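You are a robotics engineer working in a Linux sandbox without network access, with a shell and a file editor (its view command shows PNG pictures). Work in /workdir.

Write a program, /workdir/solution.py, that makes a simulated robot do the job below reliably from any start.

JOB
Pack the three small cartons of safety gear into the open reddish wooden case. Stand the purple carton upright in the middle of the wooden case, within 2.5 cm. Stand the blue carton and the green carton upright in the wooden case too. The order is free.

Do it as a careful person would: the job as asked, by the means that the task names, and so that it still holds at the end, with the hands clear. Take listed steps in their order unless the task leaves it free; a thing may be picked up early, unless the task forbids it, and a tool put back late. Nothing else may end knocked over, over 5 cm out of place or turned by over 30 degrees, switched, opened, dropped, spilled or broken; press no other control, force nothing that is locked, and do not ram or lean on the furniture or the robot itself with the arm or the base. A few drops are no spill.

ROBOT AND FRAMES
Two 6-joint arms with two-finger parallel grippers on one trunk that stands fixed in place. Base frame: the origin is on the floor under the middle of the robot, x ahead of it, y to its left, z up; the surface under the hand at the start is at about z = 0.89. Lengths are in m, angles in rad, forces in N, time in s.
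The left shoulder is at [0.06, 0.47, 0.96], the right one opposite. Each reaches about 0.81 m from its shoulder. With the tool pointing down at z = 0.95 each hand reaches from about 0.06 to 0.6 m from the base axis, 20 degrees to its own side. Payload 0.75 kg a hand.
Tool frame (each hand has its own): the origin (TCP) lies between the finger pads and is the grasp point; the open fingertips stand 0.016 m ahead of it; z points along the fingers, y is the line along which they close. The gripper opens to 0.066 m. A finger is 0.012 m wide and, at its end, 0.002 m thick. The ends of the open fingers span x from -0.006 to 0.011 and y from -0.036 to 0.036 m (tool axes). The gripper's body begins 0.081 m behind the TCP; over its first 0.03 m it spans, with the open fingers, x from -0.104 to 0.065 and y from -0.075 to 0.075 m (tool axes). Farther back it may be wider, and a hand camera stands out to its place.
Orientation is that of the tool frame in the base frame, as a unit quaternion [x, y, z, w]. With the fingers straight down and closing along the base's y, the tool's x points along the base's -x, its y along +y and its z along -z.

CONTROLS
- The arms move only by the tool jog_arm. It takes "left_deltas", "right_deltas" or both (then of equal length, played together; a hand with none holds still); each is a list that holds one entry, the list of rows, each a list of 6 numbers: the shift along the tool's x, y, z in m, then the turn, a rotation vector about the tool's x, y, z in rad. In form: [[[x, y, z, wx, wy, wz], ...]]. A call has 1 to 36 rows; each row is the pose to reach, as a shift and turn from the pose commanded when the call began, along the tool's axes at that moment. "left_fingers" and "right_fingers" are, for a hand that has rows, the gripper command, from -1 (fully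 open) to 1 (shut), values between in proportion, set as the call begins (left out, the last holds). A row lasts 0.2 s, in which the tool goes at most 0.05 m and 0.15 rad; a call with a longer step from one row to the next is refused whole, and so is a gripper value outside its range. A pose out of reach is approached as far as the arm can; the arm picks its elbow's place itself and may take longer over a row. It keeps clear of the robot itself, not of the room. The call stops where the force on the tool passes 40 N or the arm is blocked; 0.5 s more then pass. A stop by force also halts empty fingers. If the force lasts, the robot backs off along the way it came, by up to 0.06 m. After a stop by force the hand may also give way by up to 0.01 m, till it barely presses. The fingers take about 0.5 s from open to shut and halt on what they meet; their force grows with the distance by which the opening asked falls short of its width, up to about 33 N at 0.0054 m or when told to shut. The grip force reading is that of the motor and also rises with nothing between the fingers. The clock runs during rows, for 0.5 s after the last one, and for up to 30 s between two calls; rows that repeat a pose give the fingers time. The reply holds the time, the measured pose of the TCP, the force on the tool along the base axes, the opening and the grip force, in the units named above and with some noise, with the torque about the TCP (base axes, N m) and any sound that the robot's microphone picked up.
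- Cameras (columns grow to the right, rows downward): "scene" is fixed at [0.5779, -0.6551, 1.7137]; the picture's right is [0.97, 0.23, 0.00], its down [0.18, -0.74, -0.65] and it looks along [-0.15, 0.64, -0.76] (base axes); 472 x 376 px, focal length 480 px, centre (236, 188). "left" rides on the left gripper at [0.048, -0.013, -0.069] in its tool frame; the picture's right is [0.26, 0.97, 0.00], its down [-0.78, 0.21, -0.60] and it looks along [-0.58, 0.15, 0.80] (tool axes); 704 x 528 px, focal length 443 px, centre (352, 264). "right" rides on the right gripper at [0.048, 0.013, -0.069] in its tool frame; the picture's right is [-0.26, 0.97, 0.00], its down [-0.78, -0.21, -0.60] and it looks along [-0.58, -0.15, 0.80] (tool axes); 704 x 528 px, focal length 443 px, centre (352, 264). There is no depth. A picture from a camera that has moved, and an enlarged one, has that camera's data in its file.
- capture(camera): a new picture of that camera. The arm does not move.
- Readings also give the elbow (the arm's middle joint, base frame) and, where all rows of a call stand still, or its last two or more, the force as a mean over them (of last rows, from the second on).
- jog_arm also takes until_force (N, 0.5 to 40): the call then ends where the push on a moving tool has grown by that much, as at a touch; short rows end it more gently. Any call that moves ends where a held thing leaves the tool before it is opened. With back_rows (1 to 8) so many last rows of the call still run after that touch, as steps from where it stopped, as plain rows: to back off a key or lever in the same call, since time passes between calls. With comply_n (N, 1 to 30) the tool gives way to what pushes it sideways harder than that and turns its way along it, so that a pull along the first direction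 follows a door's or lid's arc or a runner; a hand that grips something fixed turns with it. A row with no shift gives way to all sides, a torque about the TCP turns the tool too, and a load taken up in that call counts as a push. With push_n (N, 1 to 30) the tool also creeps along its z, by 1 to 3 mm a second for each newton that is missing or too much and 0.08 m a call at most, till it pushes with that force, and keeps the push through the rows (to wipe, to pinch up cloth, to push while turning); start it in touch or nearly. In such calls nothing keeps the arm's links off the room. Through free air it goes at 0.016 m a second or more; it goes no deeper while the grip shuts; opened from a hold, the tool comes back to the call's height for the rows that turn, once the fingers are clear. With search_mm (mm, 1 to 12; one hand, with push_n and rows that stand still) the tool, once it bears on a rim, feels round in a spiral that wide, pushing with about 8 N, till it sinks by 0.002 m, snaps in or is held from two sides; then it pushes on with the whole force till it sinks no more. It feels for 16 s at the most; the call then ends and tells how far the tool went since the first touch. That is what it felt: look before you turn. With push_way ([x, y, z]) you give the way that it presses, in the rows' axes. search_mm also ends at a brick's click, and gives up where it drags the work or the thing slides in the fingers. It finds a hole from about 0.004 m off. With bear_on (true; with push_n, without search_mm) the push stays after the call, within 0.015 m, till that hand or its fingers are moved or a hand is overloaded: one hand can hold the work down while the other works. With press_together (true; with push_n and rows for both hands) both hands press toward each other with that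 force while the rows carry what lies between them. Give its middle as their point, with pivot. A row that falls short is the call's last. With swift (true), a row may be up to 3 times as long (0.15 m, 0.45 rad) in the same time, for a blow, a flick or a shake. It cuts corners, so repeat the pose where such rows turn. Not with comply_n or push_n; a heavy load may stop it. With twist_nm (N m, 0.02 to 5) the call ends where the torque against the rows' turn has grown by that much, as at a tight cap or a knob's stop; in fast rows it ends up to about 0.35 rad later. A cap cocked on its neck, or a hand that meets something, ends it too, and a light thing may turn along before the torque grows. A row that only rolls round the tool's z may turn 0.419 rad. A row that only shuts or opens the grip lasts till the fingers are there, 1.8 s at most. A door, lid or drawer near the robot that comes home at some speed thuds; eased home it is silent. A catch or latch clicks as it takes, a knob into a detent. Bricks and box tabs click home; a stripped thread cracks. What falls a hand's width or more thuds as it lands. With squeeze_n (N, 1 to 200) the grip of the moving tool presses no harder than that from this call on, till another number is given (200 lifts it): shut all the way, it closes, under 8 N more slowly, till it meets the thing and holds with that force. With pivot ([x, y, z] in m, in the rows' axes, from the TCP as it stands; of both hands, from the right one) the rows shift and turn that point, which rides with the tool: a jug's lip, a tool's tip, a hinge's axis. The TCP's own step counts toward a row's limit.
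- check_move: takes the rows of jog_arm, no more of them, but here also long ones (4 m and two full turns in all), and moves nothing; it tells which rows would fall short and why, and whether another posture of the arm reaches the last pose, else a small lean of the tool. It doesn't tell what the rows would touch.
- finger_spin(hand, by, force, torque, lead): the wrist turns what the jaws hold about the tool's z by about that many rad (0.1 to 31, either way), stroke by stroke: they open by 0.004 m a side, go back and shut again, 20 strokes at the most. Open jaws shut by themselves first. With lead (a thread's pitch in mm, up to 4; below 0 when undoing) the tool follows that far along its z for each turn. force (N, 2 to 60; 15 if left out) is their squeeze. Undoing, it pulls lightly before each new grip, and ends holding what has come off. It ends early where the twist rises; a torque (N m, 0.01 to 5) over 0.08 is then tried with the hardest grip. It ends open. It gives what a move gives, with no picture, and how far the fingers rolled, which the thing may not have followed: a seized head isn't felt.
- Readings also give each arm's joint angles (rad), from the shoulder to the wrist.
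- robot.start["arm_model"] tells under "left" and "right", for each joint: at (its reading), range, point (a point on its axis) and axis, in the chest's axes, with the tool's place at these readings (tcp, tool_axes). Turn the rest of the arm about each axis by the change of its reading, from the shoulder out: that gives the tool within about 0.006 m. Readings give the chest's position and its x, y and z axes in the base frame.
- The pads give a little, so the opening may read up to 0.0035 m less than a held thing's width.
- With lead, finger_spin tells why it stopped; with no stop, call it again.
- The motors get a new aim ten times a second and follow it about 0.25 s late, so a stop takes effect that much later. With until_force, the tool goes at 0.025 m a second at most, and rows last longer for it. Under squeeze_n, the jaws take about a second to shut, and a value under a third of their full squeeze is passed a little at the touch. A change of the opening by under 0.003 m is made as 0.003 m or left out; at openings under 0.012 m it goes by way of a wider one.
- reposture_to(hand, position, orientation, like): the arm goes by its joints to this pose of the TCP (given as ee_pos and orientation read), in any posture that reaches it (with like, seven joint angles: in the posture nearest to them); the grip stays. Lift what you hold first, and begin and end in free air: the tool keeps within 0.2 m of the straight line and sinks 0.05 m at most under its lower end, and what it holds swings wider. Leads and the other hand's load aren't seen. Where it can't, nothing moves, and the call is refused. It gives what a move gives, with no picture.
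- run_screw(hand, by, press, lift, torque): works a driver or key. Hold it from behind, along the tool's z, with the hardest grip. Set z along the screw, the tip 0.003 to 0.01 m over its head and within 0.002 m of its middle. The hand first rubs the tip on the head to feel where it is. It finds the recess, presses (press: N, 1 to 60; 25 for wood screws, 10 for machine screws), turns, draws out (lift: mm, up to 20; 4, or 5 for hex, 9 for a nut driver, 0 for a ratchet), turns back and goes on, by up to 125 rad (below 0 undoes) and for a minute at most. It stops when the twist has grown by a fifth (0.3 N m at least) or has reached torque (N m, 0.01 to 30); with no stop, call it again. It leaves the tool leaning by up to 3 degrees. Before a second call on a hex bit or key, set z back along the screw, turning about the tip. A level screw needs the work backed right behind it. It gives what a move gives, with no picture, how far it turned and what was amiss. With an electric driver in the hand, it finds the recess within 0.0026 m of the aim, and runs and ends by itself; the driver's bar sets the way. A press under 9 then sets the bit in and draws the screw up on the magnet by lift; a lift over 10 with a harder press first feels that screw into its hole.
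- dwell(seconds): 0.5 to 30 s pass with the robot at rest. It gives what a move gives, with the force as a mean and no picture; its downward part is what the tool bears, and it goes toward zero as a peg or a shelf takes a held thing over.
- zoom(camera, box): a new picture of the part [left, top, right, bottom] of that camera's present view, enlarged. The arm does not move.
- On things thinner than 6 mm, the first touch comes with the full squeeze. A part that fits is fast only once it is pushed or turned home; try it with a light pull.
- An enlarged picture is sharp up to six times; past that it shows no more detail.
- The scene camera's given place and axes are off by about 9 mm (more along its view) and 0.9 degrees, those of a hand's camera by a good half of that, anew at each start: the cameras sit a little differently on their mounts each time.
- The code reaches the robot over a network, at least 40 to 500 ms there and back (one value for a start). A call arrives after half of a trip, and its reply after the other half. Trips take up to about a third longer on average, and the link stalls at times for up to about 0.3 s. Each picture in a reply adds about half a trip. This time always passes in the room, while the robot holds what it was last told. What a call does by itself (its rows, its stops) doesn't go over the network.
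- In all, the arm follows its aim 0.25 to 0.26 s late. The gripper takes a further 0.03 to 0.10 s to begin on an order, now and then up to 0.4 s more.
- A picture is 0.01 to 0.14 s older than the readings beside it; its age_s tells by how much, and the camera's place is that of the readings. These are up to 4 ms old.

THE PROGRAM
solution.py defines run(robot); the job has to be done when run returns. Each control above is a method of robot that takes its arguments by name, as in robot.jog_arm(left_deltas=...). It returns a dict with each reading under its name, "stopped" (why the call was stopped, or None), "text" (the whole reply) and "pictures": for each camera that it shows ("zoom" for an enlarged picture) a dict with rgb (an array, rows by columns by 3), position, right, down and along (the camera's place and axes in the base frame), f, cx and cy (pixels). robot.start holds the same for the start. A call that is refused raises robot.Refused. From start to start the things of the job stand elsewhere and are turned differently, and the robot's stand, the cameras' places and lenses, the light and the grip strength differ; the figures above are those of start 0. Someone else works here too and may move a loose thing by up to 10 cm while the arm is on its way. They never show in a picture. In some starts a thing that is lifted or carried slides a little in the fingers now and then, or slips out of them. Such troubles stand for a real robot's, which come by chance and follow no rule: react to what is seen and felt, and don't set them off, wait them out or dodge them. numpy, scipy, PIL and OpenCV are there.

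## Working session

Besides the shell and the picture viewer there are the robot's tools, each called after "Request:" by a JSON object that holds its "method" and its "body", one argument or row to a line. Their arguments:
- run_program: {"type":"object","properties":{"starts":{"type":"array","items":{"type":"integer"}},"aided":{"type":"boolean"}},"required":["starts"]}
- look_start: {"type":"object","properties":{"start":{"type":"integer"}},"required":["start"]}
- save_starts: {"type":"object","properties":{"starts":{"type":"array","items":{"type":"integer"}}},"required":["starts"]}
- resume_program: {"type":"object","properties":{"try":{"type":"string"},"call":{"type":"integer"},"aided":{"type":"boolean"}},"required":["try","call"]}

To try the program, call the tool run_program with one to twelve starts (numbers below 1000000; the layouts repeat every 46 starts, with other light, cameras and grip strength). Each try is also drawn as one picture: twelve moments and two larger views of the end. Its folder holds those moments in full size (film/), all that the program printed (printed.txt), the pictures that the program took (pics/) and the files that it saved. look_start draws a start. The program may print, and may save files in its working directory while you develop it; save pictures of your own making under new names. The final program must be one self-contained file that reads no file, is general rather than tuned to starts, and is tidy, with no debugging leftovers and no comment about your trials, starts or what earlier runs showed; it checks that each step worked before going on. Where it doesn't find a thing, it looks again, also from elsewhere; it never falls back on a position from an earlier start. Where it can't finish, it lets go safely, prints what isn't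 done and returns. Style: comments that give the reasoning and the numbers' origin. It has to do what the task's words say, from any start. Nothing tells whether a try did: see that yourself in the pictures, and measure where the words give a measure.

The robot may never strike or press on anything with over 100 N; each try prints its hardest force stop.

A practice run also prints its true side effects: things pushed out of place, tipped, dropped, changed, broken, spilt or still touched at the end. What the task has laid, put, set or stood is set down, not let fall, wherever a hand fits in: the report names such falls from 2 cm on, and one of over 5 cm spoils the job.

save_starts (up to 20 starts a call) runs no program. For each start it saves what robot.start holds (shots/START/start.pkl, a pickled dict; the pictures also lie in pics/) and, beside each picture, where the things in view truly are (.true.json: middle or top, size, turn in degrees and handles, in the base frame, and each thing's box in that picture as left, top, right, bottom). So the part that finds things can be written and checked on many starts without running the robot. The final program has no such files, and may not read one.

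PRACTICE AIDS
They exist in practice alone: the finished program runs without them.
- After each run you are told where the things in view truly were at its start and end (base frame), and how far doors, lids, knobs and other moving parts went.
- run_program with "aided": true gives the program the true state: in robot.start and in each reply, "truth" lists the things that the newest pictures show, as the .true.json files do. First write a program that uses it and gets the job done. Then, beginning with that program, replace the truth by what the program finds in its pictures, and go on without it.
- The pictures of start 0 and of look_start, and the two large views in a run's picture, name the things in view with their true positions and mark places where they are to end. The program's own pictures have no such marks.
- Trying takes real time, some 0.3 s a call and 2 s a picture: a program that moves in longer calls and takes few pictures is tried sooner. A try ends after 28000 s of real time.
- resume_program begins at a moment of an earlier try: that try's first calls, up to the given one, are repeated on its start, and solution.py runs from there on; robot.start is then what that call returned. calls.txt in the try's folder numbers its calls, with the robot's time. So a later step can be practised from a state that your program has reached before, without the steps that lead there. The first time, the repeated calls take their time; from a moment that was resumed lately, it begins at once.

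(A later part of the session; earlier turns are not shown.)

```bash
cd /workdir && awk '/^#9[5-9] |^#1[0-3][0-9] |^#14[0-2] /' runs/047_start2/trace.txt | sed -E 's/[Cc][<(][^ ]* //; s/ [Pp]\([^ ]*//; s/ [Gg]\([^ ]*//; s/cal lr.*//' | cut -c1-125
```

```text
#95   r t128 fingers 66 -> 66.0 force 0.1
#96   r t131 n14 to [ 480 -226  958] miss [ 0.3 -0.8 -3.9] 0.4deg F[2 3 7] open 66.0 q4 27 nl
#97 look right: B(10,7,1;1)  
#98   r t132 fingers 0 -> 36.6 force 19.4
#99   r t135 n30 to [ 481 -228 1097] miss [ 1.9 -1.4  0.8] 0.3deg F[  0   2 -10] open 35.2 q4 53
#100 look left: B*[-38,-11,l61](10,7,-2;1)  
#101 look scene: B*[-38,-10,l61](10,6,-1;1)  
#102 look right: B*[-38,-10,l62](10,8,-1;1)  
#103   r t139 n13 to [ 483 -229 1157] miss [ 1.5 -0.4 -4.4] 0.6deg F[-15  -8 -11] open 35.1 q4 64
#104   r t142 n60 to [ 460 -204 1136] miss [ 0.2  1.6 -0.2] 0.8deg F[ -9 -13  -7] open 35.1 q4 87
#105 look left: B*[-37,-11,l61](9,8,-0;0)  
#106 look scene: B*[-37,-11,l61](9,7,0;-0)  
#107 look right: B*[-38,-10,l61](10,7,1;-0)  
#108   r t147 n24 to [ 460 -204 1025] miss [-0.4  2.  -1.1] 0.4deg F[2 3 6] open 35.1 q4 78 nl
#109 look left: B*[-36,-13,l59](9,6,-1;-1)  
#110 look scene: B*[-36,-13,l60](9,6,-1;-1)  
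#111 look right: B*[-37,-10,l61](9,7,0;-1)  
#112   r t149 n4 to [ 460 -204 1012] miss [0.5 1.4 0.1] 0.5deg F[1 3 5] open 35.1 q4 76 nl
#113   r t150 n1 to [ 460 -204 1005] miss [0.6 1.8 0.4] 0.5deg F[1 5 6] open 35.1 q4 76 nl
#114   r t151 n1 to [ 460 -204  998] miss [0.5 1.4 2.1] 0.4deg F[2 4 7] open 35.1 q4 76 nl
#115   r t152 n1 to [ 460 -204  991] miss [1.7 1.7 8.5] 1.0deg F[ 0  4 12] open 35.1 q4 75 nl
#116   r t153 n1 to [ 460 -204  997] miss [-0.2  1.   2.5] 0.3deg F[-10 -13   0] open 35.1 q4 76 nl
#117   r t155 fingers 66 -> 66.0 force 0.0
#118   r t156 n11 to [ 460 -203 1046] miss [-0.4 -1.4  2.9] 0.4deg F[ 1 -1 -9] open 66.0 q4 80
#119   r t158 n60 to [ 376 -152 1070] miss [-1.4  0.6  2.8] 0.3deg F[-1 -2 -8] open 66.0 q4 93
#120 look scene: B(11,7,0;1)  
#121 look right: B(10,7,-0;2)  
#122   r t162 n60 to [ 434 -187 1070] miss [-2.4  1.9 -0.7] 0.8deg F[-15 -13 -10] open 66.0 q4 96
#123   r t164 fingers 66 -> 66.0 force 0.2
#124 look scene: B(10,6,-0;2)  
#125 look right: B(10,6,-0;1)  
#126   r t166 n60 to [ 482 -214 1042] miss [ 0.8 -0.1  2.7] 0.4deg F[14 13  4] open 66.0 q4 78
#127 look scene: B(10,6,-0;1)  
#128 look right: B(10,6,-0;2)  
#129   r t168 n5 to [ 482 -214 1025] miss [ 0.9  0.5 -2.2] 0.5deg F[2 2 6] open 66.0 q4 76 nl
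#130 look right: B(18,2,-0;2)  
#131   r t170 fingers 66 -> 66.0 force 0.2
#132   r t170 n1 to [ 490 -218 1025] miss [ 2.6  0.6 -0.2] 0.5deg F[-14 -11  -4] open 66.0 q4 75
#133   r t173 n15 to [ 490 -218  957] miss [-0.2 -0.6 -1.7] 0.3deg F[3 3 6] open 66.0 q4 66 nl
#134 look right: b(18,2,-0;2)  
#135   r t175 fingers 0 -> 35.1 force 22.1
#136   r t177 n30 to [ 491 -219 1098] miss [-2.1 -2.6 -2.3] 0.9deg F[ 0 -1 -9] open 35.1 q4 86
#137 look left: b*[-14,35,l40]?(18,1,-0;1)  
#138 look scene: B*[-11,32,l40](14,1,-4;1)  
#139 look right: b*[-11,32,l40](14,1,-4;1)  
#140   r t180 n21 to [ 487 -223 1076] miss [ 0.3 -1.8  2. ] 0.6deg F[-18 -19 -10] open 35.1 q4 109
#141   r t182 fingers 66 -> 66.0 force 0.2
```

Request:
{"method": "resume_program", "body": {
  "try": "047_start2",
  "call": 102
}}

```text
start 2: the program ran to its end; ended at 136 s after 0 calls; force stops 0; side effects: box nitrile gloves broken; box nitrile gloves is still touched; picture: runs/055_start2/film.png
truly, at the start (base frame, m): box of mask filters middle [0.353, 0.04, 0.94], turned 90.0 degrees; cherry box top [0.595, 0.016, 0.9], turned -159.0 degrees; box of nitrile gloves middle [0.484, -0.228, 0.94], turned -160.0 degrees; box of lens wipes middle [0.41, 0.06, 0.94], turned 90.0 degrees; cherry box middle [0.595, 0.016, 0.925], turned -159.0 degrees
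truly, at the end (base frame, m): box of mask filters middle [0.598, 0.017, 0.95], turned -69.0 degrees; cherry box top [0.595, 0.016, 0.9], turned -159.0 degrees; box of nitrile gloves middle [0.485, -0.231, 1.029], turned -160.0 degrees; box of lens wipes middle [0.412, 0.06, 0.94], turned 92.0 degrees; cherry box middle [0.595, 0.016, 0.925], turned -159.0 degrees; sanding blank middle [0.59, 0.51, 0.905], turned 70.0 degrees; sanding block middle [0.917, -0.238, 1.023], turned -2.0 degrees
```

```bash
cd /workdir && ls && ls src dev && wc -l src/* && cat solution.py | head -20 && ls runs | tail -20
```

```text
dev
pics
runs
shots
solution.py
src
start0
dev:
a.png
a0.png
b.png
batch.py
cartcol.pkl
casecol.pkl
chroma.pkl
cmp.py
col.py
core.py
cs.py
cs2.py
cs3.py
cs4.py
cs5.py
cs6.py
cs7.py
dbg.py
drop.py
ends.py
ends027.png
ends029.png
ends034.png
exp0.py
exp1.py
exp10.py
exp2.py
exp3.py
exp4.py
exp5.py
exp6.py
exp7.py
exp8.py
exp9.py
f232.png
faces.py
fall.py
feat.py
final_v1.py
final_v2.py
final_v3.py
fing.py
fits.py
fits_true.py
fric.npy
fric.py
fric2.py
fric3.py
ghost.py
grab.py
h.png
holds.py
keys.py
kin.py
kin0.py
lag.py
lag2.py
lock.py
m0.png
m12.png
m24.png
m36.png
mk.sh
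mkx.sh
mont.py
ov.py
p1.txt
p2.txt
plan_new.txt
plan_old.txt
q1.txt
q2.txt
reg.sh
replay.py
rolls.sh
scat.py
src_v1
src_v2
src_v3
src_v4
src_v5
src_v6
src_v7
stops.py
strip.py
sub.py
t1.py
t10.py
t11.py
t12.py
t13.py
t2.py
t3.py
t4.py
t5.py
t6.py
t7.py
t8.py
t9.py
tab.py
views
views_old
vis0.py
w60.pkl
x.py
x1.py

src:
1_geometry.py
2_vision.py
3_world.py
4_plan.py
5_arm.py
6_job.py
  207 src/1_geometry.py
  337 src/2_vision.py
  376 src/3_world.py
  294 src/4_plan.py
  218 src/5_arm.py
  356 src/6_job.py
 1788 total
def run(robot):
    pass
045_start40
046_start40
047_start11
047_start14
047_start17
047_start2
047_start20
047_start23
047_start25
047_start5
047_start7
047_start8
048_start20
049_start20
050_start2
051_start25
052_start7
053_start2
054_start2
055_start2
```

```bash
cd /workdir && cat src/1_geometry.py src/2_*.py
```

```text
"""Pack three cartons upright into the wooden case, the purple one in its middle.

The readings are some degrees off, so the program keeps one estimate (a Kalman filter) of
the things' poses together with the errors of the joints and of the cameras, and feeds it
with the outlines of the cartons, the case and its own fingers. A small search picks the
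order, the arm, the lean of the hand and the spot for each carton. Every step is checked in
a new picture, and the plan is made anew from what is seen: a carton that has slid in the
fingers is taken anew, and one that has fallen over is stood up again.

Poses are 4 x 4 matrices in the base frame; lengths are in m and angles in rad.
"""
import functools
import itertools
from collections import namedtuple

import cv2
import numpy as np
from numpy.linalg import inv, norm
from scipy.spatial.transform import Rotation

# ---------------------------------------------------------------------------- the things

BENCH = 0.89                                # height of the work surface
CARTON = np.array([0.075, 0.040, 0.100])    # width, thickness, height; only 0.040 fits the jaws
BORDER = 0.006                              # strip of colour round the label on a carton's top
CASE = np.array([0.200, 0.280, 0.070])      # outside measures
WALL = 0.010                                # thickness of the case's walls and floor
FLOOR = BENCH + WALL
RIM = BENCH + CASE[2]
CARTONS = ("purple", "blue", "green")
THINGS = ("case",) + CARTONS
SIZE = {"case": CASE, **{name: CARTON for name in CARTONS}}

# ----------------------------------------------------------------------------- the robot

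SIDE = {"left": 1, "right": -1}
OTHER = {"left": "right", "right": "left"}
# Link measures: robot.start["arm_model"] with every joint turned back to zero.
SHOULDER = {hand: np.array([0.06, 0.47 * side, 0.96]) for hand, side in SIDE.items()}
UPPER_ARM = np.array([0.0596, 0.0, 0.3])
FOREARM = 0.3
HAND = 0.2
# The stretched arm puts the wrist 0.606 from the shoulder. The straighter the elbow, the more
# of the joints' friction is read as a force along the arm: up to 35 N with the wrist at 0.575,
# and the 40 N that stop a move from 0.585 on.
REACH = 0.575
JAWS = 0.066
DEG = np.pi / 180


def shift(xyz):
    xyz = np.asarray(xyz, float)
    pose = np.tile(np.eye(4), xyz.shape[:-1] + (1, 1))
    pose[..., :3, 3] = xyz
    return pose


def turn(axis, angle):
    """Turn about the axis "x", "y" or "z"."""
    angle = np.asarray(angle, float)
    i, j = {"x": (1, 2), "y": (2, 0), "z": (0, 1)}[axis]
    pose = np.tile(np.eye(4), angle.shape + (1, 1))
    pose[..., i, i] = pose[..., j, j] = np.cos(angle)
    pose[..., j, i] = np.sin(angle)
    pose[..., i, j] = -np.sin(angle)
    return pose


HALF_TURNS = turn("z", [0, np.pi])


def to_pose(step):
    """Pose from a shift and a rotation vector, the form of jog_arm's rows."""
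    step = np.asarray(step, float)
    pose = shift(step[..., :3])
    pose[..., :3, :3] = Rotation.from_rotvec(step[..., 3:]).as_matrix()
    return pose


def to_step(pose):
    spin = Rotation.from_matrix(pose[..., :3, :3]).as_rotvec()
    return np.concatenate([pose[..., :3, 3], spin], -1)


def apply(pose, points):
    return points @ np.swapaxes(pose[..., :3, :3], -1, -2) + pose[..., None, :3, 3]


def wrap(angle):
    return (angle + np.pi) % (2 * np.pi) - np.pi


def yaw_of(pose):
    """Heading of a carton or a hand, read from its y axis, which stays about level in both."""
    return np.arctan2(-pose[..., 0, 1], pose[..., 1, 1])


def lean_of(pose):
    """How far a hand's fingers lean from straight down towards its heading."""
    return np.arctan2(-pose[..., 2, 0], -pose[..., 2, 2])


def hand_pose(xyz, heading, lean, bank=0):
    """Fingers down, then leant so that they point towards the heading. The line along which
    the jaws close is level, or rises by the bank."""
    return shift(xyz) @ turn("z", heading) @ turn("x", bank) @ turn("y", np.pi - lean)


def joints_of(hand, reply):
    """The six moving joints, with the left arm's mirrored ones signed like the right's."""
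    side = -SIDE[hand]
    return np.array(reply[hand + "_joint angles"])[[0, 1, 3, 4, 5, 6]] * [side, 1, 1, side, 1, side]


def forward(hand, q):
    q = np.moveaxis(np.asarray(q), -1, 0)
    return (shift(SHOULDER[hand]) @ turn("z", q[0]) @ turn("y", q[1]) @ shift(UPPER_ARM)
            @ turn("y", q[2]) @ shift([0, 0, FOREARM])
            @ turn("z", q[3]) @ turn("y", q[4]) @ turn("z", q[5]) @ shift([0, 0, HAND]))


def wrist_of(hand, pose):
    return pose[..., :3, 3] - HAND * pose[..., :3, 2] - SHOULDER[hand]


def inverse(hand, pose):
    """Joints for a pose, elbow up and wrist bent downward; too far gives a straight arm."""
    wrist = wrist_of(hand, pose)
    upper, crank = norm(UPPER_ARM), np.arctan2(UPPER_ARM[0], UPPER_ARM[2])
    cosine = ((wrist ** 2).sum(-1) - upper ** 2 - FOREARM ** 2) / (2 * upper * FOREARM)
    bend = np.arccos(np.clip(cosine, -1, 1))
    waist = np.arctan2(wrist[..., 1], wrist[..., 0])
    shoulder = (np.arctan2(norm(wrist[..., :2], axis=-1), wrist[..., 2]) - crank
                - np.arctan2(FOREARM * np.sin(bend), upper + FOREARM * np.cos(bend)))
    rest = turn("y", -(shoulder + bend + crank)) @ turn("z", -waist) @ pose
    return np.stack([waist, shoulder, bend + crank,
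                     np.arctan2(rest[..., 1, 2], rest[..., 0, 2]),
                     np.arccos(np.clip(rest[..., 2, 2], -1, 1)),
                     np.arctan2(rest[..., 2, 1], -rest[..., 2, 0])], -1)


def joint_room(q):
    """Least angle left to a joint's end. The ends are arm_model's, less 5 degrees for the
    joints' errors; the wrist also keeps from stretching, where its two rolls line up, and
    from turning over."""
    low = np.array([-120, -99, 20, -120, 15, -168]) * DEG
    high = np.array([120, 65, 165, 120, 121, 168]) * DEG
    return np.minimum(q - low, high - q).min(-1)


def within_reach(hand, pose):
    """The pose, with the hand leant away from the shoulder as far as the wrist lies out of
    reach. That keeps the TCP in its place; what 25 degrees leave over, it is drawn in."""
    line, fingers = pose[..., :3, 3] - SHOULDER[hand], pose[..., :3, 2]
    span = norm(line, axis=-1, keepdims=True)
    bent = np.arccos(np.clip((line * fingers).sum(-1, keepdims=True) / span, -1, 1))
    most = np.arccos(np.clip((span ** 2 + HAND ** 2 - REACH ** 2) / (2 * span * HAND), -1, 1))
    axis = np.cross(fingers, line)
    spin = axis / (norm(axis, axis=-1, keepdims=True) + 1e-12) * np.clip(bent - most, 0, 25 * DEG)
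    pose = pose.copy()
    pose[..., :3, :3] = Rotation.from_rotvec(spin).as_matrix() @ pose[..., :3, :3]
    wrist = wrist_of(hand, pose)
    out = norm(wrist[..., :2], axis=-1, keepdims=True)
    excess = np.maximum(out - np.sqrt(np.maximum(REACH ** 2 - wrist[..., 2:] ** 2, 0.01)), 0)
    return shift(-wrist * [1, 1, 0] * excess / out) @ pose


def finger_section(z, opening):
    """Corners (low x, high x, inner y, outer y) of the finger on the +y side at this z.
    A finger is a wedge; the two sections were measured in the hand cameras' pictures."""
    tip = np.array([-0.0022, 0.0076, 0.0, 0.0022])          # at z = 0.0164
    root = np.array([-0.0217, 0.0195, 0.0052, 0.0255])      # at z = -0.040
    return tip + (root - tip) * (0.0164 - z) / 0.0564 + np.array([0, 0, 0.5, 0.5]) * opening


def gripper_balls(opening):
    """The hand as balls (x, y, z, radius in the tool frame), within the stated spans."""
    balls = []
    for z in (0.016, 0.004, -0.008, -0.02, -0.035, -0.05, -0.065):
        low, high, _, outer = finger_section(z, opening)
        across = (low, high) if z > -0.01 else (low, (low + high) / 2, high)
        balls += [(x, side * outer, z, 0) for x in across for side in (1, -1)]
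    balls += [(x, y, -0.094, 0.014) for x in (-0.022, 0.022)
              for y in (-0.064, -0.032, 0, 0.032, 0.064)]                   # the jaws' rail
    balls += [(0.054, y, -0.078, 0.012) for y in (-0.013, 0.013)]           # the camera
    balls += [(-0.075, 0, -0.1, 0.034)]                                     # block opposite it
    balls += [(0, 0, z, 0.036) for z in (-0.13, -0.165, -0.2)]              # the wrist
    return np.array(balls)


def case_walls(pose):
    """The four walls as (pose, size)."""
    walls = []
    for axis, side in itertools.product((0, 1), (1, -1)):
        size = CASE.copy()
        size[axis] = WALL
        walls.append((pose @ shift(side * (CASE - size) / 2), size))
    return walls


def in_case(case, xyz):
    return bool((np.abs(apply(inv(case), np.array([xyz]))[0, :2]) < CASE[:2] / 2 - WALL).all())


def half_height(pose, size=CARTON):
    return np.abs(pose[..., 2, :3]) @ size / 2


# -------------------------------------------------------------------------------- seeing

def chroma(rgb):
    """Log ratios red/green and blue/green, which shade changes little, and log brightness.
    The 6 added to each channel keeps the grain of dark pixels from counting as colour."""
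    level = np.log(rgb + np.float32(6))
    return level[..., 0] - level[..., 1], level[..., 2] - level[..., 1], level.mean(-1)


def tint(rgb, name):
    """Above zero where a colour is the thing's. Grey and plywood lie along a line from
    (0, 0) to (0.5, -0.9) in the two ratios; each bound runs between that line and the thing."""
    r, b, light = chroma(rgb)
    if name == "green":
        return np.minimum(-r - 0.35 * b - 0.15, -b - 0.05)
    if name == "purple":
        return np.minimum(np.minimum(r + b - 0.5, b + 0.15), r - 0.2)
    if name == "blue":
        return np.minimum(np.minimum(b - r - 0.07, 0.5 - r - b), 0.15 - r)
    # Both woods redden in the shade, so the case's bound moves with the brightness.
    return np.minimum(r + 0.35 * b + 0.1 * (light - 4) - 0.32, -b - 0.15)


def red_gain(rgb):
    """Makes up for a camera's colour cast: the plywood, which is most of what is wooden in a
    view of the bench, should lie 0.115 under the case's bound."""
    rgb = cv2.GaussianBlur(rgb.astype(np.float32), (0, 0), 2)
    plywood = tint(rgb, "case")[(chroma(rgb)[1] < -0.3) & (rgb.max(-1) > 50)]
    plywood = plywood[np.abs(plywood + 0.115) < 0.15]
    return np.exp(-np.median(plywood) - 0.115) if len(plywood) > 1000 else 1


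def box_edges():
    """The unit box's twelve edges: both ends and the normals of the two faces that meet."""
    rows = []
    for axis, a, b in itertools.product(range(3), (1, -1), (1, -1)):
        one, two = a * np.eye(3)[(axis + 1) % 3], b * np.eye(3)[(axis + 2) % 3]
        along = np.cross(one, two)
        rows.append(((one + two - along) / 2, (one + two + along) / 2, one, two))
    return np.array(rows).transpose(1, 0, 2)


EDGE_FROM, EDGE_TO, FACE_A, FACE_B = box_edges()


def eye_of(view):
    """The camera's place in a thing's frame. A view is the thing's pose in the camera's."""
    return -np.einsum("...ij,...i->...j", view[..., :3, :3], view[..., :3, 3])


def outline_signs(eye, size):
    """Per edge: 0 unless just one of its faces is seen, else the sense in which it runs round
    the outline."""
    return ((eye @ FACE_B.T > np.abs(FACE_B) @ size / 2).astype(int)
            - (eye @ FACE_A.T > np.abs(FACE_A) @ size / 2))


def blocked(points, boxes):
    """Which points (camera frame) lie behind one of the boxes (view, size)."""
    hit = np.zeros(len(points), bool)
    for view, size in boxes:
        back = inv(view)
        eye, ray = back[:3, 3], points @ back[:3, :3].T + 1e-9
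        a, b = (-size / 2 - eye) / ray, (size / 2 - eye) / ray
        enter, leave = np.minimum(a, b).max(1), np.maximum(a, b).min(1)
        hit |= (enter < leave) & (leave > 0) & (enter < 1 - 0.004 / norm(points, axis=1))
    return hit


def best_sample(score, spread, rng, rounds=8, count=250):
    """Cross-entropy search: the step that scores best, drawn at first with this covariance."""
    mean = np.zeros(6)
    for _ in range(rounds):
        steps = rng.multivariate_normal(mean, spread, count, check_valid="ignore")
        steps[0] = mean
        best = steps[np.argsort(-score(steps))[:count // 10]]
        spread = (best - mean).T @ (best - mean) / len(best) + 0.03 * spread
        mean = best.mean(0)
    return mean


class Match(namedtuple("Match", "points normals pixels weights")):
    """Model points, each with the outward normal and the pixel of the edge found for it."""

    def misses(self, picture, view):
        return ((picture.project(apply(view, self.points)) - self.pixels) * self.normals).sum(-1)

    def normal_equations(self, picture, view):
        miss = self.misses(picture, view)
        slope = (self.misses(picture, view @ to_pose(1e-5 * np.eye(6))) - miss) / 1e-5
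        return (slope * self.weights) @ slope.T, (slope * self.weights) @ miss


class Fit(namedtuple("Fit", "view match surprise agree whole clash")):
    """view: the fitted pose. surprise: its squared distance from the expected one, in sigmas.
    agree: share of the outline in sight that lies on an edge. whole: share of all the outline
    that does. clash: share of the area that is plywood inside it, or its colour just outside."""

    def convinces(self):
        """Whether the fit is good enough to overrule what was believed."""
        return self.agree >= 0.8 and self.whole >= 0.4 and self.clash <= 0.12 and self.surprise <= 25


class Picture:
    """One picture, with what is needed to lay a box's or the fingers' outline over it."""

    def __init__(self, shot, shrink=1, red=1):
        self.rgb = cv2.resize(shot["rgb"] * np.float32([red, 1, 1]), None, fx=1 / shrink, fy=1 / shrink,
                              interpolation=cv2.INTER_AREA)
        self.soft = cv2.GaussianBlur(self.rgb, (0, 0), 1.0)
        self.f = shot["f"] / shrink
        self.centre = np.array([shot["cx"], shot["cy"]]) / shrink - 0.5
        self.height, self.width = self.rgb.shape[:2]
        self.hidden = np.zeros((self.height, self.width), bool)
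        self.rng = np.random.default_rng(0)

    def project(self, points):
        return points[..., :2] / np.maximum(points[..., 2:], 0.005) * self.f + self.centre

    def inside(self, pixels, border=5):
        return ((pixels > border) & (pixels < [self.width - border, self.height - border])).all(-1)

    @staticmethod
    def sample(image, pixels):
        pixels = np.atleast_2d(pixels.T).T.astype(np.float32)
        return cv2.remap(image, pixels.reshape(len(pixels), -1, 2), None, cv2.INTER_LINEAR,
                         borderMode=cv2.BORDER_REPLICATE)

    def at(self, mask, pixels):
        spot = np.clip(np.round(pixels), 0, [self.width - 1, self.height - 1]).astype(int)
        return mask[spot[..., 1], spot[..., 0]]

    def fill(self, points):
        """Mask of the convex body with these corners (camera frame)."""
        mask = np.zeros((self.height, self.width), np.uint8)
        points = points[points[:, 2] > 0.005]
        if len(points) > 2:
            corners = np.round(np.clip(self.project(points), -2e4, 2e4)).astype(np.int32)
            cv2.fillConvexPoly(mask, cv2.convexHull(corners), 1)
        return mask

    def fill_box(self, view, size):
        along = np.linspace(0, 1, 12)[:, None, None]
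        return self.fill(apply(view, ((EDGE_FROM + along * (EDGE_TO - EDGE_FROM)) * size).reshape(-1, 3)))

    def hide_fingers(self, view, opening, margin):
        mask = np.zeros((self.height, self.width), np.uint8)
        for side in (1, -1):
            corners = []
            for z in np.linspace(0.0164, -0.075, 14):
                low, high, inner, outer = finger_section(z, opening)
                corners += [(x, side * y, z) for x in (low, high) for y in (inner, outer)]
            mask |= self.fill(apply(view, np.array(corners)))
        self.hidden = cv2.dilate(mask, np.ones((2 * margin + 1,) * 2)) > 0

    def sort_colours(self, views):
        """A mask for each thing, one for plywood and one for the robot's grey and black.
        The views tell where things are expected."""
        self.masks = {}
        speck = np.ones((2, 2) if self.width < 500 else (4, 4))
        for name in THINGS:
            mask = ((tint(self.soft, name) > 0) & ~self.hidden).astype(np.uint8)
            mask = cv2.morphologyEx(mask, cv2.MORPH_OPEN, speck)
            if name != "case":
                # A carton is convex, so the hull of its colour takes in its white labels.
                joined = cv2.morphologyEx(mask, cv2.MORPH_CLOSE, np.ones((5, 5)))
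                for blob in cv2.findContours(joined, cv2.RETR_EXTERNAL, cv2.CHAIN_APPROX_SIMPLE)[0]:
                    cv2.fillConvexPoly(mask, cv2.convexHull(blob), 1)
                # The label across its front may cut the colour in two.
                if name in views and (pieces := mask & self.fill_box(views[name], CARTON + 0.02)).any():
                    cv2.fillConvexPoly(mask, cv2.convexHull(cv2.findNonZero(pieces)), 1)
            self.masks[name] = mask > 0
        rest = ~np.any([*self.masks.values(), self.hidden], axis=0)
        self.wood = rest & (chroma(self.soft)[1] < -0.3) & (self.soft.max(-1) > 50)
        self.grey = rest & ~self.wood
        self.blobs = {name: cv2.connectedComponentsWithStats(mask.astype(np.uint8))[1:]
                      for name, mask in self.masks.items()}
        self.sums = {}

    def cover(self, name, views):
        """How well each view covers the thing's colour and spares the bench. Anything else
        might stand in front of it and counts little. By Green's theorem the sum over the
        area is taken along the outline alone, from sums along the rows."""
        if name not in self.sums:
            worth = np.where(self.masks[name], 1, np.where(self.wood, -0.8, -0.15 * ~self.hidden))
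            self.sums[name] = np.pad(np.cumsum(worth, 1), ((0, 0), (1, 0)))
        size = SIZE[name]
        a, b = (self.project(apply(views, end * size)) for end in (EDGE_FROM, EDGE_TO))
        top, bottom = (np.clip(end[..., 1], -0.5, self.height - 0.5) for end in (a, b))
        y = top[..., None] + (bottom - top)[..., None] * np.linspace(0.05, 0.95, 10)
        slant = (b[..., 0] - a[..., 0]) / (b[..., 1] - a[..., 1] + 1e-9)
        x = a[..., :1] + (y - a[..., 1:]) * slant[..., None]
        sums = self.sums[name][np.clip(y + 0.5, 0, self.height - 1).astype(int),
                               np.clip(x + 1, 0, self.width).astype(int)].mean(-1)
        return (sums * (bottom - top) * outline_signs(eye_of(views), size)).sum(-1)

    def outline(self, name, view, screens):
        """Points on the box's outline, about 5 px apart, that the picture could show; their
        outward normals; and the share of the whole outline that each stands for."""
        size = SIZE[name]
        bevel = 0.003 if name == "case" else 0.001      # the edges are slightly rounded
        eye = eye_of(view)
        # Where the strip behind the top label is under 1.5 px wide, the colour ends before it.
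        grazing = name != "case" and 0 < (eye[2] - size[2] / 2) * BORDER * self.f < 1.5 * eye @ eye
        signs = outline_signs(eye * [1, 1, not grazing], size)
        points, normals, shares = [np.zeros((0, 3))], [np.zeros((0, 2))], [np.zeros(0)]
        edges = np.flatnonzero(signs)
        for edge in edges:
            front, back = (FACE_A[edge], FACE_B[edge])[::-signs[edge]]
            inset = BORDER * front * (grazing and back[2] > 0)
            a, b = (end[edge] * (size - 2 * bevel) - inset for end in (EDGE_FROM, EDGE_TO))
            out = np.cross(b - a, a - eye)
            out *= np.sign(out @ (back + 0.1 * front)) / norm(out)
            line = np.linspace(a, b, 150)[5:-5] + bevel * out
            seen = apply(view, line)
            pixels = self.project(seen)
            fine = (seen[:, 2] > 0.015) & self.inside(pixels)
            if fine.sum() < 2:
                continue
            run = norm(pixels[fine] - pixels[fine][0], axis=1)
            _, first, count = np.unique(run // 5, return_index=True, return_counts=True)
            normal = (view[:3, :3] @ out)[:2]
            points.append(line[fine][first])
            normals.append(np.tile(normal / norm(normal), (len(first), 1)))
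            shares.append(count / len(line) / len(edges))
        points, normals, shares = map(np.concatenate, (points, normals, shares))
        seen = apply(view, points)
        free = ~blocked(seen, screens) & ~self.at(self.hidden, self.project(seen))
        return points[free], normals[free], shares[free]

    def finger_outline(self, view, opening):
        """The same for the three straight edges that bound each finger in its own camera."""
        points, normals = [], []
        for side in (1, -1):
            (x0, x1, y0, y1), (u0, u1, v0, v1) = (finger_section(z, opening) for z in (0.0164, -0.015))
            middle = self.project(apply(view, np.array([[0, side * (y0 + 0.004), -0.01]])))[0]
            for a, b, count in (([x1, y1, 0.0164], [u1, v1, -0.015], 18),
                                ([x1, y0, 0.0164], [x0, y0, 0.0164], 7),
                                ([x0, y0, 0.0164], [u0, v0, -0.015], 18)):
                line = np.linspace(a, b, count)[1:-1] * [1, side, 1]
                ends = self.project(apply(view, line[[0, -1]]))
                normal = (ends[1] - ends[0])[::-1] * [1, -1]
                points.append(line)
                normals += [normal * np.sign(normal @ (ends[0] - middle)) / norm(normal)] * len(line)
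        points = np.concatenate(points)
        return points, np.array(normals), np.full(len(points), 1 / len(points))

    def find_edges(self, name, pixels, normals, reach):
        """Along each normal, the nearby pixel where the thing's colour ends."""
        offsets = np.arange(-reach - 4, reach + 5)
        lines = pixels[:, None] + normals[:, None] * offsets[:, None]
        colours = np.mean([self.sample(self.rgb, lines + k * (normals[:, ::-1] * [1, -1])[:, None])
                           for k in range(-2, 3)], axis=0)

        def moved(values, by):
            return values[:, 4 + by:len(offsets) - 4 + by]

        root = np.sqrt(colours + 6)
        slope = np.pad(norm(root[:, 2:] - root[:, :-2], axis=2), ((0, 0), (1, 1)))
        own = np.log(75 / (colours.max(-1) + 10)) / 2 if name == "fingers" else tint(colours, name)
        inner = np.max([moved(own, -k) for k in (1, 2, 3)], axis=0)
        outer = np.minimum(moved(own, 2) + moved(own, 3), moved(own, 3) + moved(own, 4)) / 2
        before, peak, after = (moved(slope, k) for k in (-1, 0, 1))
        ends = (inner - outer > 0.08) & (peak >= before) & (peak >= after)
        if name != "fingers":
            ends &= (inner > -0.02) & (outer < 0.02)
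        merit = (ends * np.minimum(inner - outer, 0.4) * np.sqrt(peak)
                 * np.exp(-0.5 * (offsets[4:-4] / reach) ** 2))
        best = np.arange(len(pixels)), merit.argmax(1)
        fraction = (after - before)[best] / np.maximum(2 * (2 * peak - before - after)[best], 1e-3)
        edges = pixels + normals * (offsets[4:-4][best[1]] + np.clip(fraction, -1, 1))[:, None]
        found = (merit[best] > 0.03) & self.inside(edges, 2)
        return edges, found & ~self.at(self.hidden, edges + 2 * normals)

    def refine(self, name, expected, spread, step, outline):
        """Draw the outline onto the picture's edges, starting at expected @ step."""
        prior = inv(spread)
        for reach in (10, 6, 4, 3):
            view = expected @ to_pose(step)
            points, normals, shares = outline(view)
            if len(points) < 8:
                return None
            pixels = self.project(apply(view, points))
            edges, found = self.find_edges(name, pixels, normals, reach)
            match = Match(points, normals, edges, None)
            for _ in range(3):
                # Neighbouring points share their errors, so each counts as good to 2 px only.
                miss = match.misses(self, view)
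                match = match._replace(weights=found / (1 + (3 * miss / reach) ** 2) ** 2 / 2 ** 2)
                stiffness, pull = match.normal_equations(self, view)
                step = step - np.linalg.solve(stiffness + prior, pull + prior @ step)
                view = expected @ to_pose(step)
        on_edge = found & (np.abs(match.misses(self, view)) < 1.5)
        in_sight = on_edge | (name == "fingers")
        if name != "fingers":
            # Grey well inside the outline is most likely an arm in front of the thing.
            in_sight |= ~(self.at(self.grey, pixels - 3 * normals) & self.at(self.grey, pixels - 6 * normals))
        if on_edge.sum() < 8:
            return None
        return Fit(view, match, step @ prior @ step, on_edge.sum() / in_sight.sum(),
                   shares[on_edge].sum(), 0 if name == "fingers" else self.clash(name, view))

    def clash(self, name, view):
        area = self.fill_box(view, SIZE[name])
        core = cv2.erode(area, np.ones((5, 5))) > 0
        labels = self.blobs[name][0]
        own = np.isin(labels, np.unique(labels[core & self.masks[name]]))
        spilt = own & (cv2.dilate(area, np.ones((7, 7))) == 0)
        wrong = (core & self.wood).sum() + spilt.sum()
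        return wrong / max(wrong + (own & ~spilt).sum(), 1)

    def fit(self, name, expected, spread, screens):
        """Fit a box that is expected at a view, with this covariance: by area, then by edges."""
        scale = 0.3 * np.sqrt(self.masks[name].sum() + 400)
        prior = inv(spread)

        def score(steps):
            return (self.cover(name, expected @ to_pose(steps))
                    - 0.5 * scale * np.einsum("ni,ij,nj->n", steps, prior, steps))

        step = best_sample(score, 2 * spread, self.rng)
        return self.refine(name, expected, spread, step, lambda view: self.outline(name, view, screens))

    def fit_fingers(self, expected, spread, opening):
        dark = -cv2.GaussianBlur(np.log(self.rgb.max(-1) + 10), (0, 0), 3)
        points, normals, _ = self.finger_outline(expected, opening)

        def score(steps):
            pixels = self.project(apply(expected @ to_pose(steps), points))
            contrast = self.sample(dark, pixels - 5 * normals) - self.sample(dark, pixels + 5 * normals)
            return np.clip(contrast, -0.3, 0.8).sum(1)

        step = best_sample(score, 2 * spread, self.rng, count=600)
        return self.refine("fingers", expected, spread, step,
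                           lambda view: self.finger_outline(view, opening))
```

```bash
cd /workdir && cat src/3_world.py
```

```text
# -------------------------------------------------------------------------- the estimate

# The three ways in which a carton can rest: upright, on its narrow side and flat.
POSTURES = (np.eye(4), turn("y", np.pi / 2), turn("x", np.pi / 2))
# Sigmas of a thing's pose, along and about the base's axes: one that rests somewhere near ...
RESTING = np.array([0.03, 0.03, 0.0005, 0.003, 0.003, 20 * DEG])
# ... and, in the tool's axes, one between the pads, which fix y and the turns about x and z.
HELD = np.array([0.004, 0.001, 0.004, 1 * DEG, 6 * DEG, 1 * DEG])
SLIDE = 0.015       # sigma of a slide in the fingers; three or four of them take a carton out
# The cameras' sigmas are the stated ones. The stated 2 to 6 degrees of the hand arise mostly
# in the three small joints of the wrist.
SCENE = np.array([0.007, 0.007, 0.011] + [0.7 * DEG] * 3)
MOUNT = np.array([0.004, 0.004, 0.006] + [0.4 * DEG] * 3)
JOINTS = np.array([0.9, 0.9, 1.0, 2.2, 2.2, 2.5]) * DEG


class World:
    """Kalman filter over the things' poses and the robot's errors, six numbers to a block.

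    A thing's block is a small step about its middle, along the axes of the base or of the
    hand that holds it. "play" is what constant joint errors leave unexplained of a hand's
    pose; it starts afresh with each picture.
    """

    def __init__(self, start):
        blocks = ["scene", "play", *THINGS] + [(kind, hand) for kind in ("joints", "mount") for hand in SIDE]
        self.slot = {block: slice(6 * k, 6 * k + 6) for k, block in enumerate(blocks)}
        self.mean = np.zeros(6 * len(blocks))
        self.spread = np.zeros((len(self.mean),) * 2)
        self.anchor = dict.fromkeys(THINGS)
        self.holder = dict.fromkeys(THINGS)
        self.lying = dict.fromkeys(THINGS, 0)       # odds that a thing lies rather than stands
        self.votes = dict.fromkeys(THINGS, 0)       # how well it is known which end is its top
        self.misses = dict.fromkeys(THINGS, 0)      # how many full searches have not found it
        self.calibrated = dict.fromkeys(SIDE, False)
        self.given = {camera: self.stated_pose(shot) for camera, shot in start["pictures"].items()}
        self.red = {camera: red_gain(shot["rgb"]) for camera, shot in start["pictures"].items()}
        self.joints, self.opening = {}, {}
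        self.read(start)
        self.reset("scene", SCENE)
        for hand in SIDE:
            self.given[hand] = inv(forward(hand, self.joints[hand])) @ self.given[hand]
            self.reset(("mount", hand), MOUNT)
            self.reset(("joints", hand), JOINTS)

    @staticmethod
    def stated_pose(shot):
        pose = shift(shot["position"])
        pose[:3, :3] = Rotation.from_matrix(np.c_[shot["right"], shot["down"], shot["along"]]).as_matrix()
        return pose

    def read(self, reply):
        for hand in SIDE:
            if hand + "_joint angles" in reply:
                self.joints[hand] = joints_of(hand, reply)
                self.opening[hand] = reply[hand + "_opening"]

    def reset(self, block, sigmas):
        slot = self.slot[block]
        self.mean[slot] = 0
        self.spread[slot, :] = self.spread[:, slot] = 0
        self.loosen(block, sigmas)

    def loosen(self, block, sigmas):
        slot = self.slot[block]
        self.spread[slot, slot] += np.diag(np.square(sigmas))

    def block(self, block, state=None):
        return (self.mean if state is None else state)[..., self.slot[block]]

    def tool(self, hand, state=None):
        """Where the hand truly is."""
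        return forward(hand, self.joints[hand] + self.block(("joints", hand), state))

    def camera(self, camera, state=None):
        if camera == "scene":
            return self.given[camera] @ to_pose(self.block("scene", state))
        return (self.tool(camera, state) @ to_pose(self.block("play", state)) @ self.given[camera]
                @ to_pose(self.block(("mount", camera), state)))

    def local(self, name, state=None):
        """A thing's pose in the frame of the base, or of the hand that holds it."""
        middle = self.anchor[name][:3, 3]
        return shift(middle) @ to_pose(self.block(name, state)) @ shift(-middle) @ self.anchor[name]

    def pose(self, name, state=None):
        if self.holder[name] is None:
            return self.local(name, state)
        return (self.tool(self.holder[name], state) @ to_pose(self.block("play", state))
                @ self.local(name, state))

    def known(self):
        return [name for name in THINGS if self.anchor[name] is not None]

    def missing(self):
        """The things that are being sought. After two full searches one is off the bench."""
        return [name for name in THINGS if self.anchor[name] is None and self.misses[name] < 2]

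    def standing(self, but=None):
        return {name: self.pose(name) for name in self.known() if name != but and not self.holder[name]}

    def fallen(self):
        return [name for name, pose in self.standing().items() if pose[2, 2] < 0.5]

    def view(self, camera, name, state=None):
        if name == "fingers":
            return inv(self.given[camera] @ to_pose(self.block(("mount", camera), state)))
        return inv(self.camera(camera, state)) @ self.pose(name, state)

    def linearise(self, camera, name, state):
        """A thing's view, and how that changes with the state."""
        view = self.view(camera, name, state)
        nudged = self.view(camera, name, state + 1e-5 * np.eye(len(state)))
        return view, to_step(inv(view) @ nudged).T / 1e-5

    def expect(self, camera, name, slack=0):
        view, slope = self.linearise(camera, name, self.mean)
        return view, slope @ (self.spread + slack) @ slope.T + 1e-8 * np.eye(6)

    def absorb(self, camera, name, picture, fit):
        """Iterated Kalman update with the edges of a fit."""
        stiffness, pull = fit.match.normal_equations(picture, fit.view)
        state = self.mean
        for _ in range(3):
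            view, slope = self.linearise(camera, name, state)
            gain = self.spread @ slope.T @ inv(np.eye(6) + stiffness @ slope @ self.spread @ slope.T)
            off = to_step(inv(fit.view) @ view) - slope @ (state - self.mean)
            state = self.mean - gain @ (pull + stiffness @ off)
        self.mean = state
        self.spread = self.spread - gain @ stiffness @ slope @ self.spread
        self.spread = (self.spread + self.spread.T) / 2

    def rest(self, name, pose, sigmas=RESTING):
        """Take a thing to rest at about this pose, squarely on the bench or the case's floor."""
        pose = pose.copy()
        axis = np.abs(pose[2, :3]).argmax()
        lean = np.cross(pose[:3, axis] * np.sign(pose[2, axis]), [0, 0, 1])
        spin = Rotation.from_rotvec(lean * np.arcsin(min(norm(lean), 1)) / (norm(lean) + 1e-12))
        pose[:3, :3] = spin.as_matrix() @ pose[:3, :3]
        packed = name != "case" and "case" in self.known() and in_case(self.pose("case"), pose[:3, 3])
        pose[2, 3] = (FLOOR if packed else BENCH) + half_height(pose, SIZE[name])
        self.anchor[name], self.holder[name] = pose, None
        self.reset(name, sigmas)

    def hold(self, name, hand):
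        """Take a carton to be gripped: the pads have centred it and squared it to themselves."""
        pose = inv(self.tool(hand)) @ self.pose(name)
        pose[:3, :3] = Rotation.align_vectors([[0, np.sign(pose[1, 1]), 0]],
                                              [pose[:3, 1]])[0].as_matrix() @ pose[:3, :3]
        pose[1, 3] = 0
        self.anchor[name], self.holder[name], self.lying[name] = pose, hand, 0
        self.reset(name, HELD)

    def allow_slide(self, name, times=1):
        """A carton that has been lifted or carried may have slid down and turned."""
        self.loosen(name, times * HELD * [1, 0.3, 1, 0.3, 1, 0.3])
        down = np.r_[times * SLIDE * self.tool(self.holder[name])[2, :3], 0, 0, 0]
        self.spread[self.slot[name], self.slot[name]] += np.outer(down, down)

    def hang_sigma(self, name):
        """How unsure it is how far down a held carton hangs."""
        up = np.r_[self.tool(self.holder[name])[2, :3], 0, 0, 0]
        return np.sqrt(up @ self.spread[self.slot[name], self.slot[name]] @ up)

    def face(self, name, like):
        """A carton looks the same after half a turn: name its axes to match this pose."""
        self.anchor[name] = max(self.anchor[name] @ HALF_TURNS,
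                                key=lambda pose: np.trace(pose[:3, :3].T @ like[:3, :3]))

    def forget(self, name):
        """From above, upright and on the narrow side look much alike, so history decides: a
        carton that was dropped may well lie, one that is missed perhaps, and no other."""
        if name != "case":
            self.lying[name] = 1 if self.holder[name] else max(self.lying[name], 0.75)
        self.anchor[name] = self.holder[name] = None

    def doubt(self, name):
        """A thing that was not seen where it should be may have been nudged."""
        self.loosen(name, RESTING / 3)

    def slack(self):
        """The spread to add to an estimate that proves too sure of itself: half of the first
        doubt about the scene camera and the joints, and a nudge to each standing thing."""
        sigmas = np.zeros(len(self.mean))
        sigmas[self.slot["scene"]] = SCENE / 2
        for hand in SIDE:
            sigmas[self.slot["joints", hand]] = JOINTS / 2
        for name in self.standing():
            sigmas[self.slot[name]] = RESTING / 3
        return np.diag(sigmas ** 2)

    def screens(self, camera, name):
        """The boxes that may hide part of a thing from this camera."""
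        boxes = []
        for other in self.known():
            if other != name:
                view = self.view(camera, other)
                boxes += case_walls(view) if other == "case" else [(view, CARTON)]
        return [(view, size + 0.003) for view, size in boxes]

    def prepare(self, camera, shot, shrink):
        picture = Picture(shot, shrink, self.red[camera])
        if camera != "scene":
            picture.hide_fingers(self.view(camera, "fingers"), self.opening[camera],
                                 1 + (4 if self.calibrated[camera] else 24) // shrink)
        picture.sort_colours({name: self.view(camera, name) for name in self.known()})
        return picture

    def observe(self, camera, shot):
        """Bring the estimate up to date with a picture; returns the things that it confirms."""
        self.reset("play", [0.001] * 3 + [0.2 * DEG] * 3)
        if camera != "scene":
            # The joints' errors drift a little with posture and load.
            self.loosen(("joints", camera), np.array([0.03, 0.04, 0.05, 0.12, 0.12, 0.12]) * DEG)
            self.calibrate(camera, Picture(shot))
        prepared = functools.cache(lambda shrink: self.prepare(camera, shot, shrink))
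        picture, seen = prepared(1), []
        order = sorted(THINGS, key=lambda name: -picture.masks[name].sum())
        if any(self.contradicts(camera, name, picture) for name in self.standing()):
            self.spread += self.slack()
        for name in order:
            if name in self.known():
                # Close up, a pixel would be finer than the cartons are true to their shape.
                away = norm(np.maximum(np.abs(eye_of(self.view(camera, name))) - SIZE[name] / 2, 0))
                shrink = 1 if name == "case" or away > 0.12 else 2 if away > 0.06 else 4
                if self.follow(camera, name, prepared(shrink)) or self.dangles(camera, name, prepared(shrink)):
                    seen.append(name)
        for name in order:
            if name not in seen and not self.holder[name]:
                if self.search(camera, name, picture):
                    seen.append(name)
                elif name in self.known() and self.vacated(camera, name, picture):
                    self.forget(name)
        for name in self.fallen():
            if name in seen:
                self.find_top(camera, name, picture)
        self.mean[self.slot["play"]] = 0
        return seen

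    def calibrate(self, hand, picture):
        """The open fingers' outline tells how the camera sits on the hand."""
        if not self.calibrated[hand] and self.opening[hand] > JAWS - 0.002:
            fit = picture.fit_fingers(*self.expect(hand, "fingers"), JAWS)
            if fit and fit.agree > 0.8 and fit.surprise < 30:
                self.absorb(hand, "fingers", picture, fit)
                self.calibrated[hand] = True

    def contradicts(self, camera, name, picture):
        """Whether much of a thing's outline fits well only where the estimate rules it out.
        One poor fit can bring that about, and the filter would never get over it by itself."""
        if picture.masks[name].sum() < 40:
            return False
        screens = self.screens(camera, name)
        near = picture.fit(name, *self.expect(camera, name), screens)
        if near and near.agree > 0.8 and near.surprise < 25:
            return False
        far = picture.fit(name, *self.expect(camera, name, self.slack()), screens)
        if not far or not far.convinces():
            return False
        return not near or near.surprise >= 25 or near.whole < 0.75 * far.whole

    def follow(self, camera, name, picture):
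        """Look for a thing where it is expected. Chance exceeds a surprise of 25 (six degrees
        of freedom) less than once in a thousand times; beyond that the thing has moved."""
        if picture.masks[name].sum() < 40:
            return False
        fit = picture.fit(name, *self.expect(camera, name), self.screens(camera, name))
        if not fit or fit.surprise > 25 or fit.agree < 0.6 or fit.clash > 0.15:
            return False
        # The less a pose was expected, the more of the outline has to speak for it.
        if fit.whole < 0.1 + 0.015 * fit.surprise:
            return False
        self.absorb(camera, name, picture, fit)
        return True

    def dangles(self, camera, name, picture):
        """Look for a held carton that has slid to the very fingertips and swung round there.
        That is rare, so it takes a convincing fit; in so wide a range every other search fails."""
        if not self.holder[name] or picture.masks[name].sum() < 40:
            return False
        before = self.spread.copy()
        self.allow_slide(name, 4)
        for _ in range(3):
            fit = picture.fit(name, *self.expect(camera, name), self.screens(camera, name))
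            if fit and fit.convinces() and self.differ(fit.view, self.view(camera, name)):
                self.absorb(camera, name, picture, fit)
                return True
        self.spread = before
        return False

    def search(self, camera, name, picture):
        """Look for a thing wherever its colour shows on the bench. A new pose is taken only
        if much of the outline is seen and no other pose explains the picture as well."""
        eye = self.camera(camera)
        labels, stats, centres = picture.blobs[name]
        # Colour that the thing does not explain, if it is where it was thought to be.
        stray = picture.masks[name].copy()
        if name in self.known():
            stray &= cv2.dilate(picture.fill_box(self.view(camera, name), SIZE[name]), np.ones((7, 7))) == 0
        before = self.anchor[name], self.mean.copy(), self.spread.copy()
        sigmas = RESTING * ([2, 2, 1, 1, 1, 1] if name == "case" else [1, 1, 8, 1, 1, 1])
        spots = []
        for blob in 1 + np.argsort(-stats[1:, cv2.CC_STAT_AREA])[:4]:
            ray = eye[:3, :3] @ np.r_[(centres[blob] - picture.centre) / picture.f, 1]
            depth = (BENCH + 0.05 - eye[2, 3]) / min(ray[2], -1e-3)
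            spot = eye[:3, 3] + depth * ray
            # It must show at least half as much as the smallest face.
            area = stats[blob, cv2.CC_STAT_AREA] * (depth / picture.f) ** 2
            if (self.plausible(name, spot) and area > np.sort(SIZE[name])[:2].prod() / 2
                    and stray[labels == blob].mean() > 0.1):
                spots.append(spot)
        fits = []
        for posture in POSTURES if self.lying[name] else POSTURES[:1]:
            odds = 1 if posture is POSTURES[0] else self.lying[name]
            for spot, yaw in itertools.product(spots, np.arange(4) * np.pi / 4):
                self.rest(name, shift(spot) @ turn("z", yaw) @ posture, sigmas)
                fit = picture.fit(name, *self.expect(camera, name), self.screens(camera, name))
                if fit and fit.surprise < 30 and fit.clash < 0.12:
                    fits.append((odds * fit.agree * np.sqrt(fit.whole) - fit.clash, fit))
        self.anchor[name], self.mean, self.spread = before
        if not fits:
            return False
        merit, best = max(fits, key=lambda entry: entry[0])
        rival = max((other for other, fit in fits if self.differ(fit.view, best.view)), default=0)
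        if best.agree < 0.7 or best.whole < 0.4 or rival > 0.9 * merit:
            return False
        self.rest(name, eye @ best.view)
        self.absorb(camera, name, picture, best)
        self.votes[name] = self.misses[name] = 0
        return True

    def find_top(self, camera, name, picture):
        """Tell the ends of a lying carton apart: the top has a white label, the base is plain.
        The end that faces the camera has a say as far as it faces it squarely."""
        view = self.view(camera, name)
        eye = eye_of(view)
        squarely = (abs(eye[2]) - CARTON[2] / 2) / norm(eye)
        patch = np.linspace(-0.7, 0.7, 7)
        points = apply(view, np.array(list(itertools.product(patch, patch, [np.sign(eye[2])])))
                       * (CARTON / 2 - [BORDER, BORDER, 0]))
        pixels = picture.project(points)
        pixels = pixels[picture.inside(pixels) & ~picture.at(picture.hidden, pixels)
                        & ~blocked(points, self.screens(camera, name))]
        if squarely < 0.2 or len(pixels) < 20:
            return
        colours = picture.at(picture.soft, pixels)
        plain = tint(colours, name) > 0
        white = ~plain & (colours.max(-1) > 50)     # darker still, it may be the base in shade
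        self.votes[name] += squarely * np.sign(eye[2]) * (int(white.mean() > 0.5) - int(plain.mean() > 0.8))
        if self.votes[name] < 0:
            self.anchor[name], self.votes[name] = self.anchor[name] @ turn("x", np.pi), -self.votes[name]

    def plausible(self, name, spot):
        """In the arms' range, and not much over the stated 0.1 from where the thing was."""
        if name in self.known():
            return norm((spot - self.pose(name)[:3, 3])[:2]) < 0.2
        return 0.15 < spot[0] < 0.95 and abs(spot[1]) < 0.6

    @staticmethod
    def differ(one, other):
        """Whether two poses of a box differ by more than noise and the box's symmetry."""
        between = inv(one) @ other
        return norm(between[:3, 3]) > 0.03 or np.abs(np.diag(between)[:3]).min() < np.cos(20 * DEG)

    def vacated(self, camera, name, picture):
        """Whether the picture shows bare wood where the thing was thought to be."""
        inner = np.array(list(itertools.product(np.linspace(-0.4, 0.4, 5), repeat=3))) * SIZE[name]
        points = apply(self.view(camera, name), inner)
        pixels = picture.project(points)
        pixels = pixels[(points[:, 2] > 0.02) & picture.inside(pixels)
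                        & ~blocked(points, self.screens(camera, name))]
        bare = picture.wood if name == "case" else picture.wood | picture.masks["case"]
        count, own = picture.at(bare, pixels).sum(), picture.at(picture.masks[name], pixels).sum()
        return count > 25 and count > 0.6 * len(pixels) and own < 0.1 * count
```

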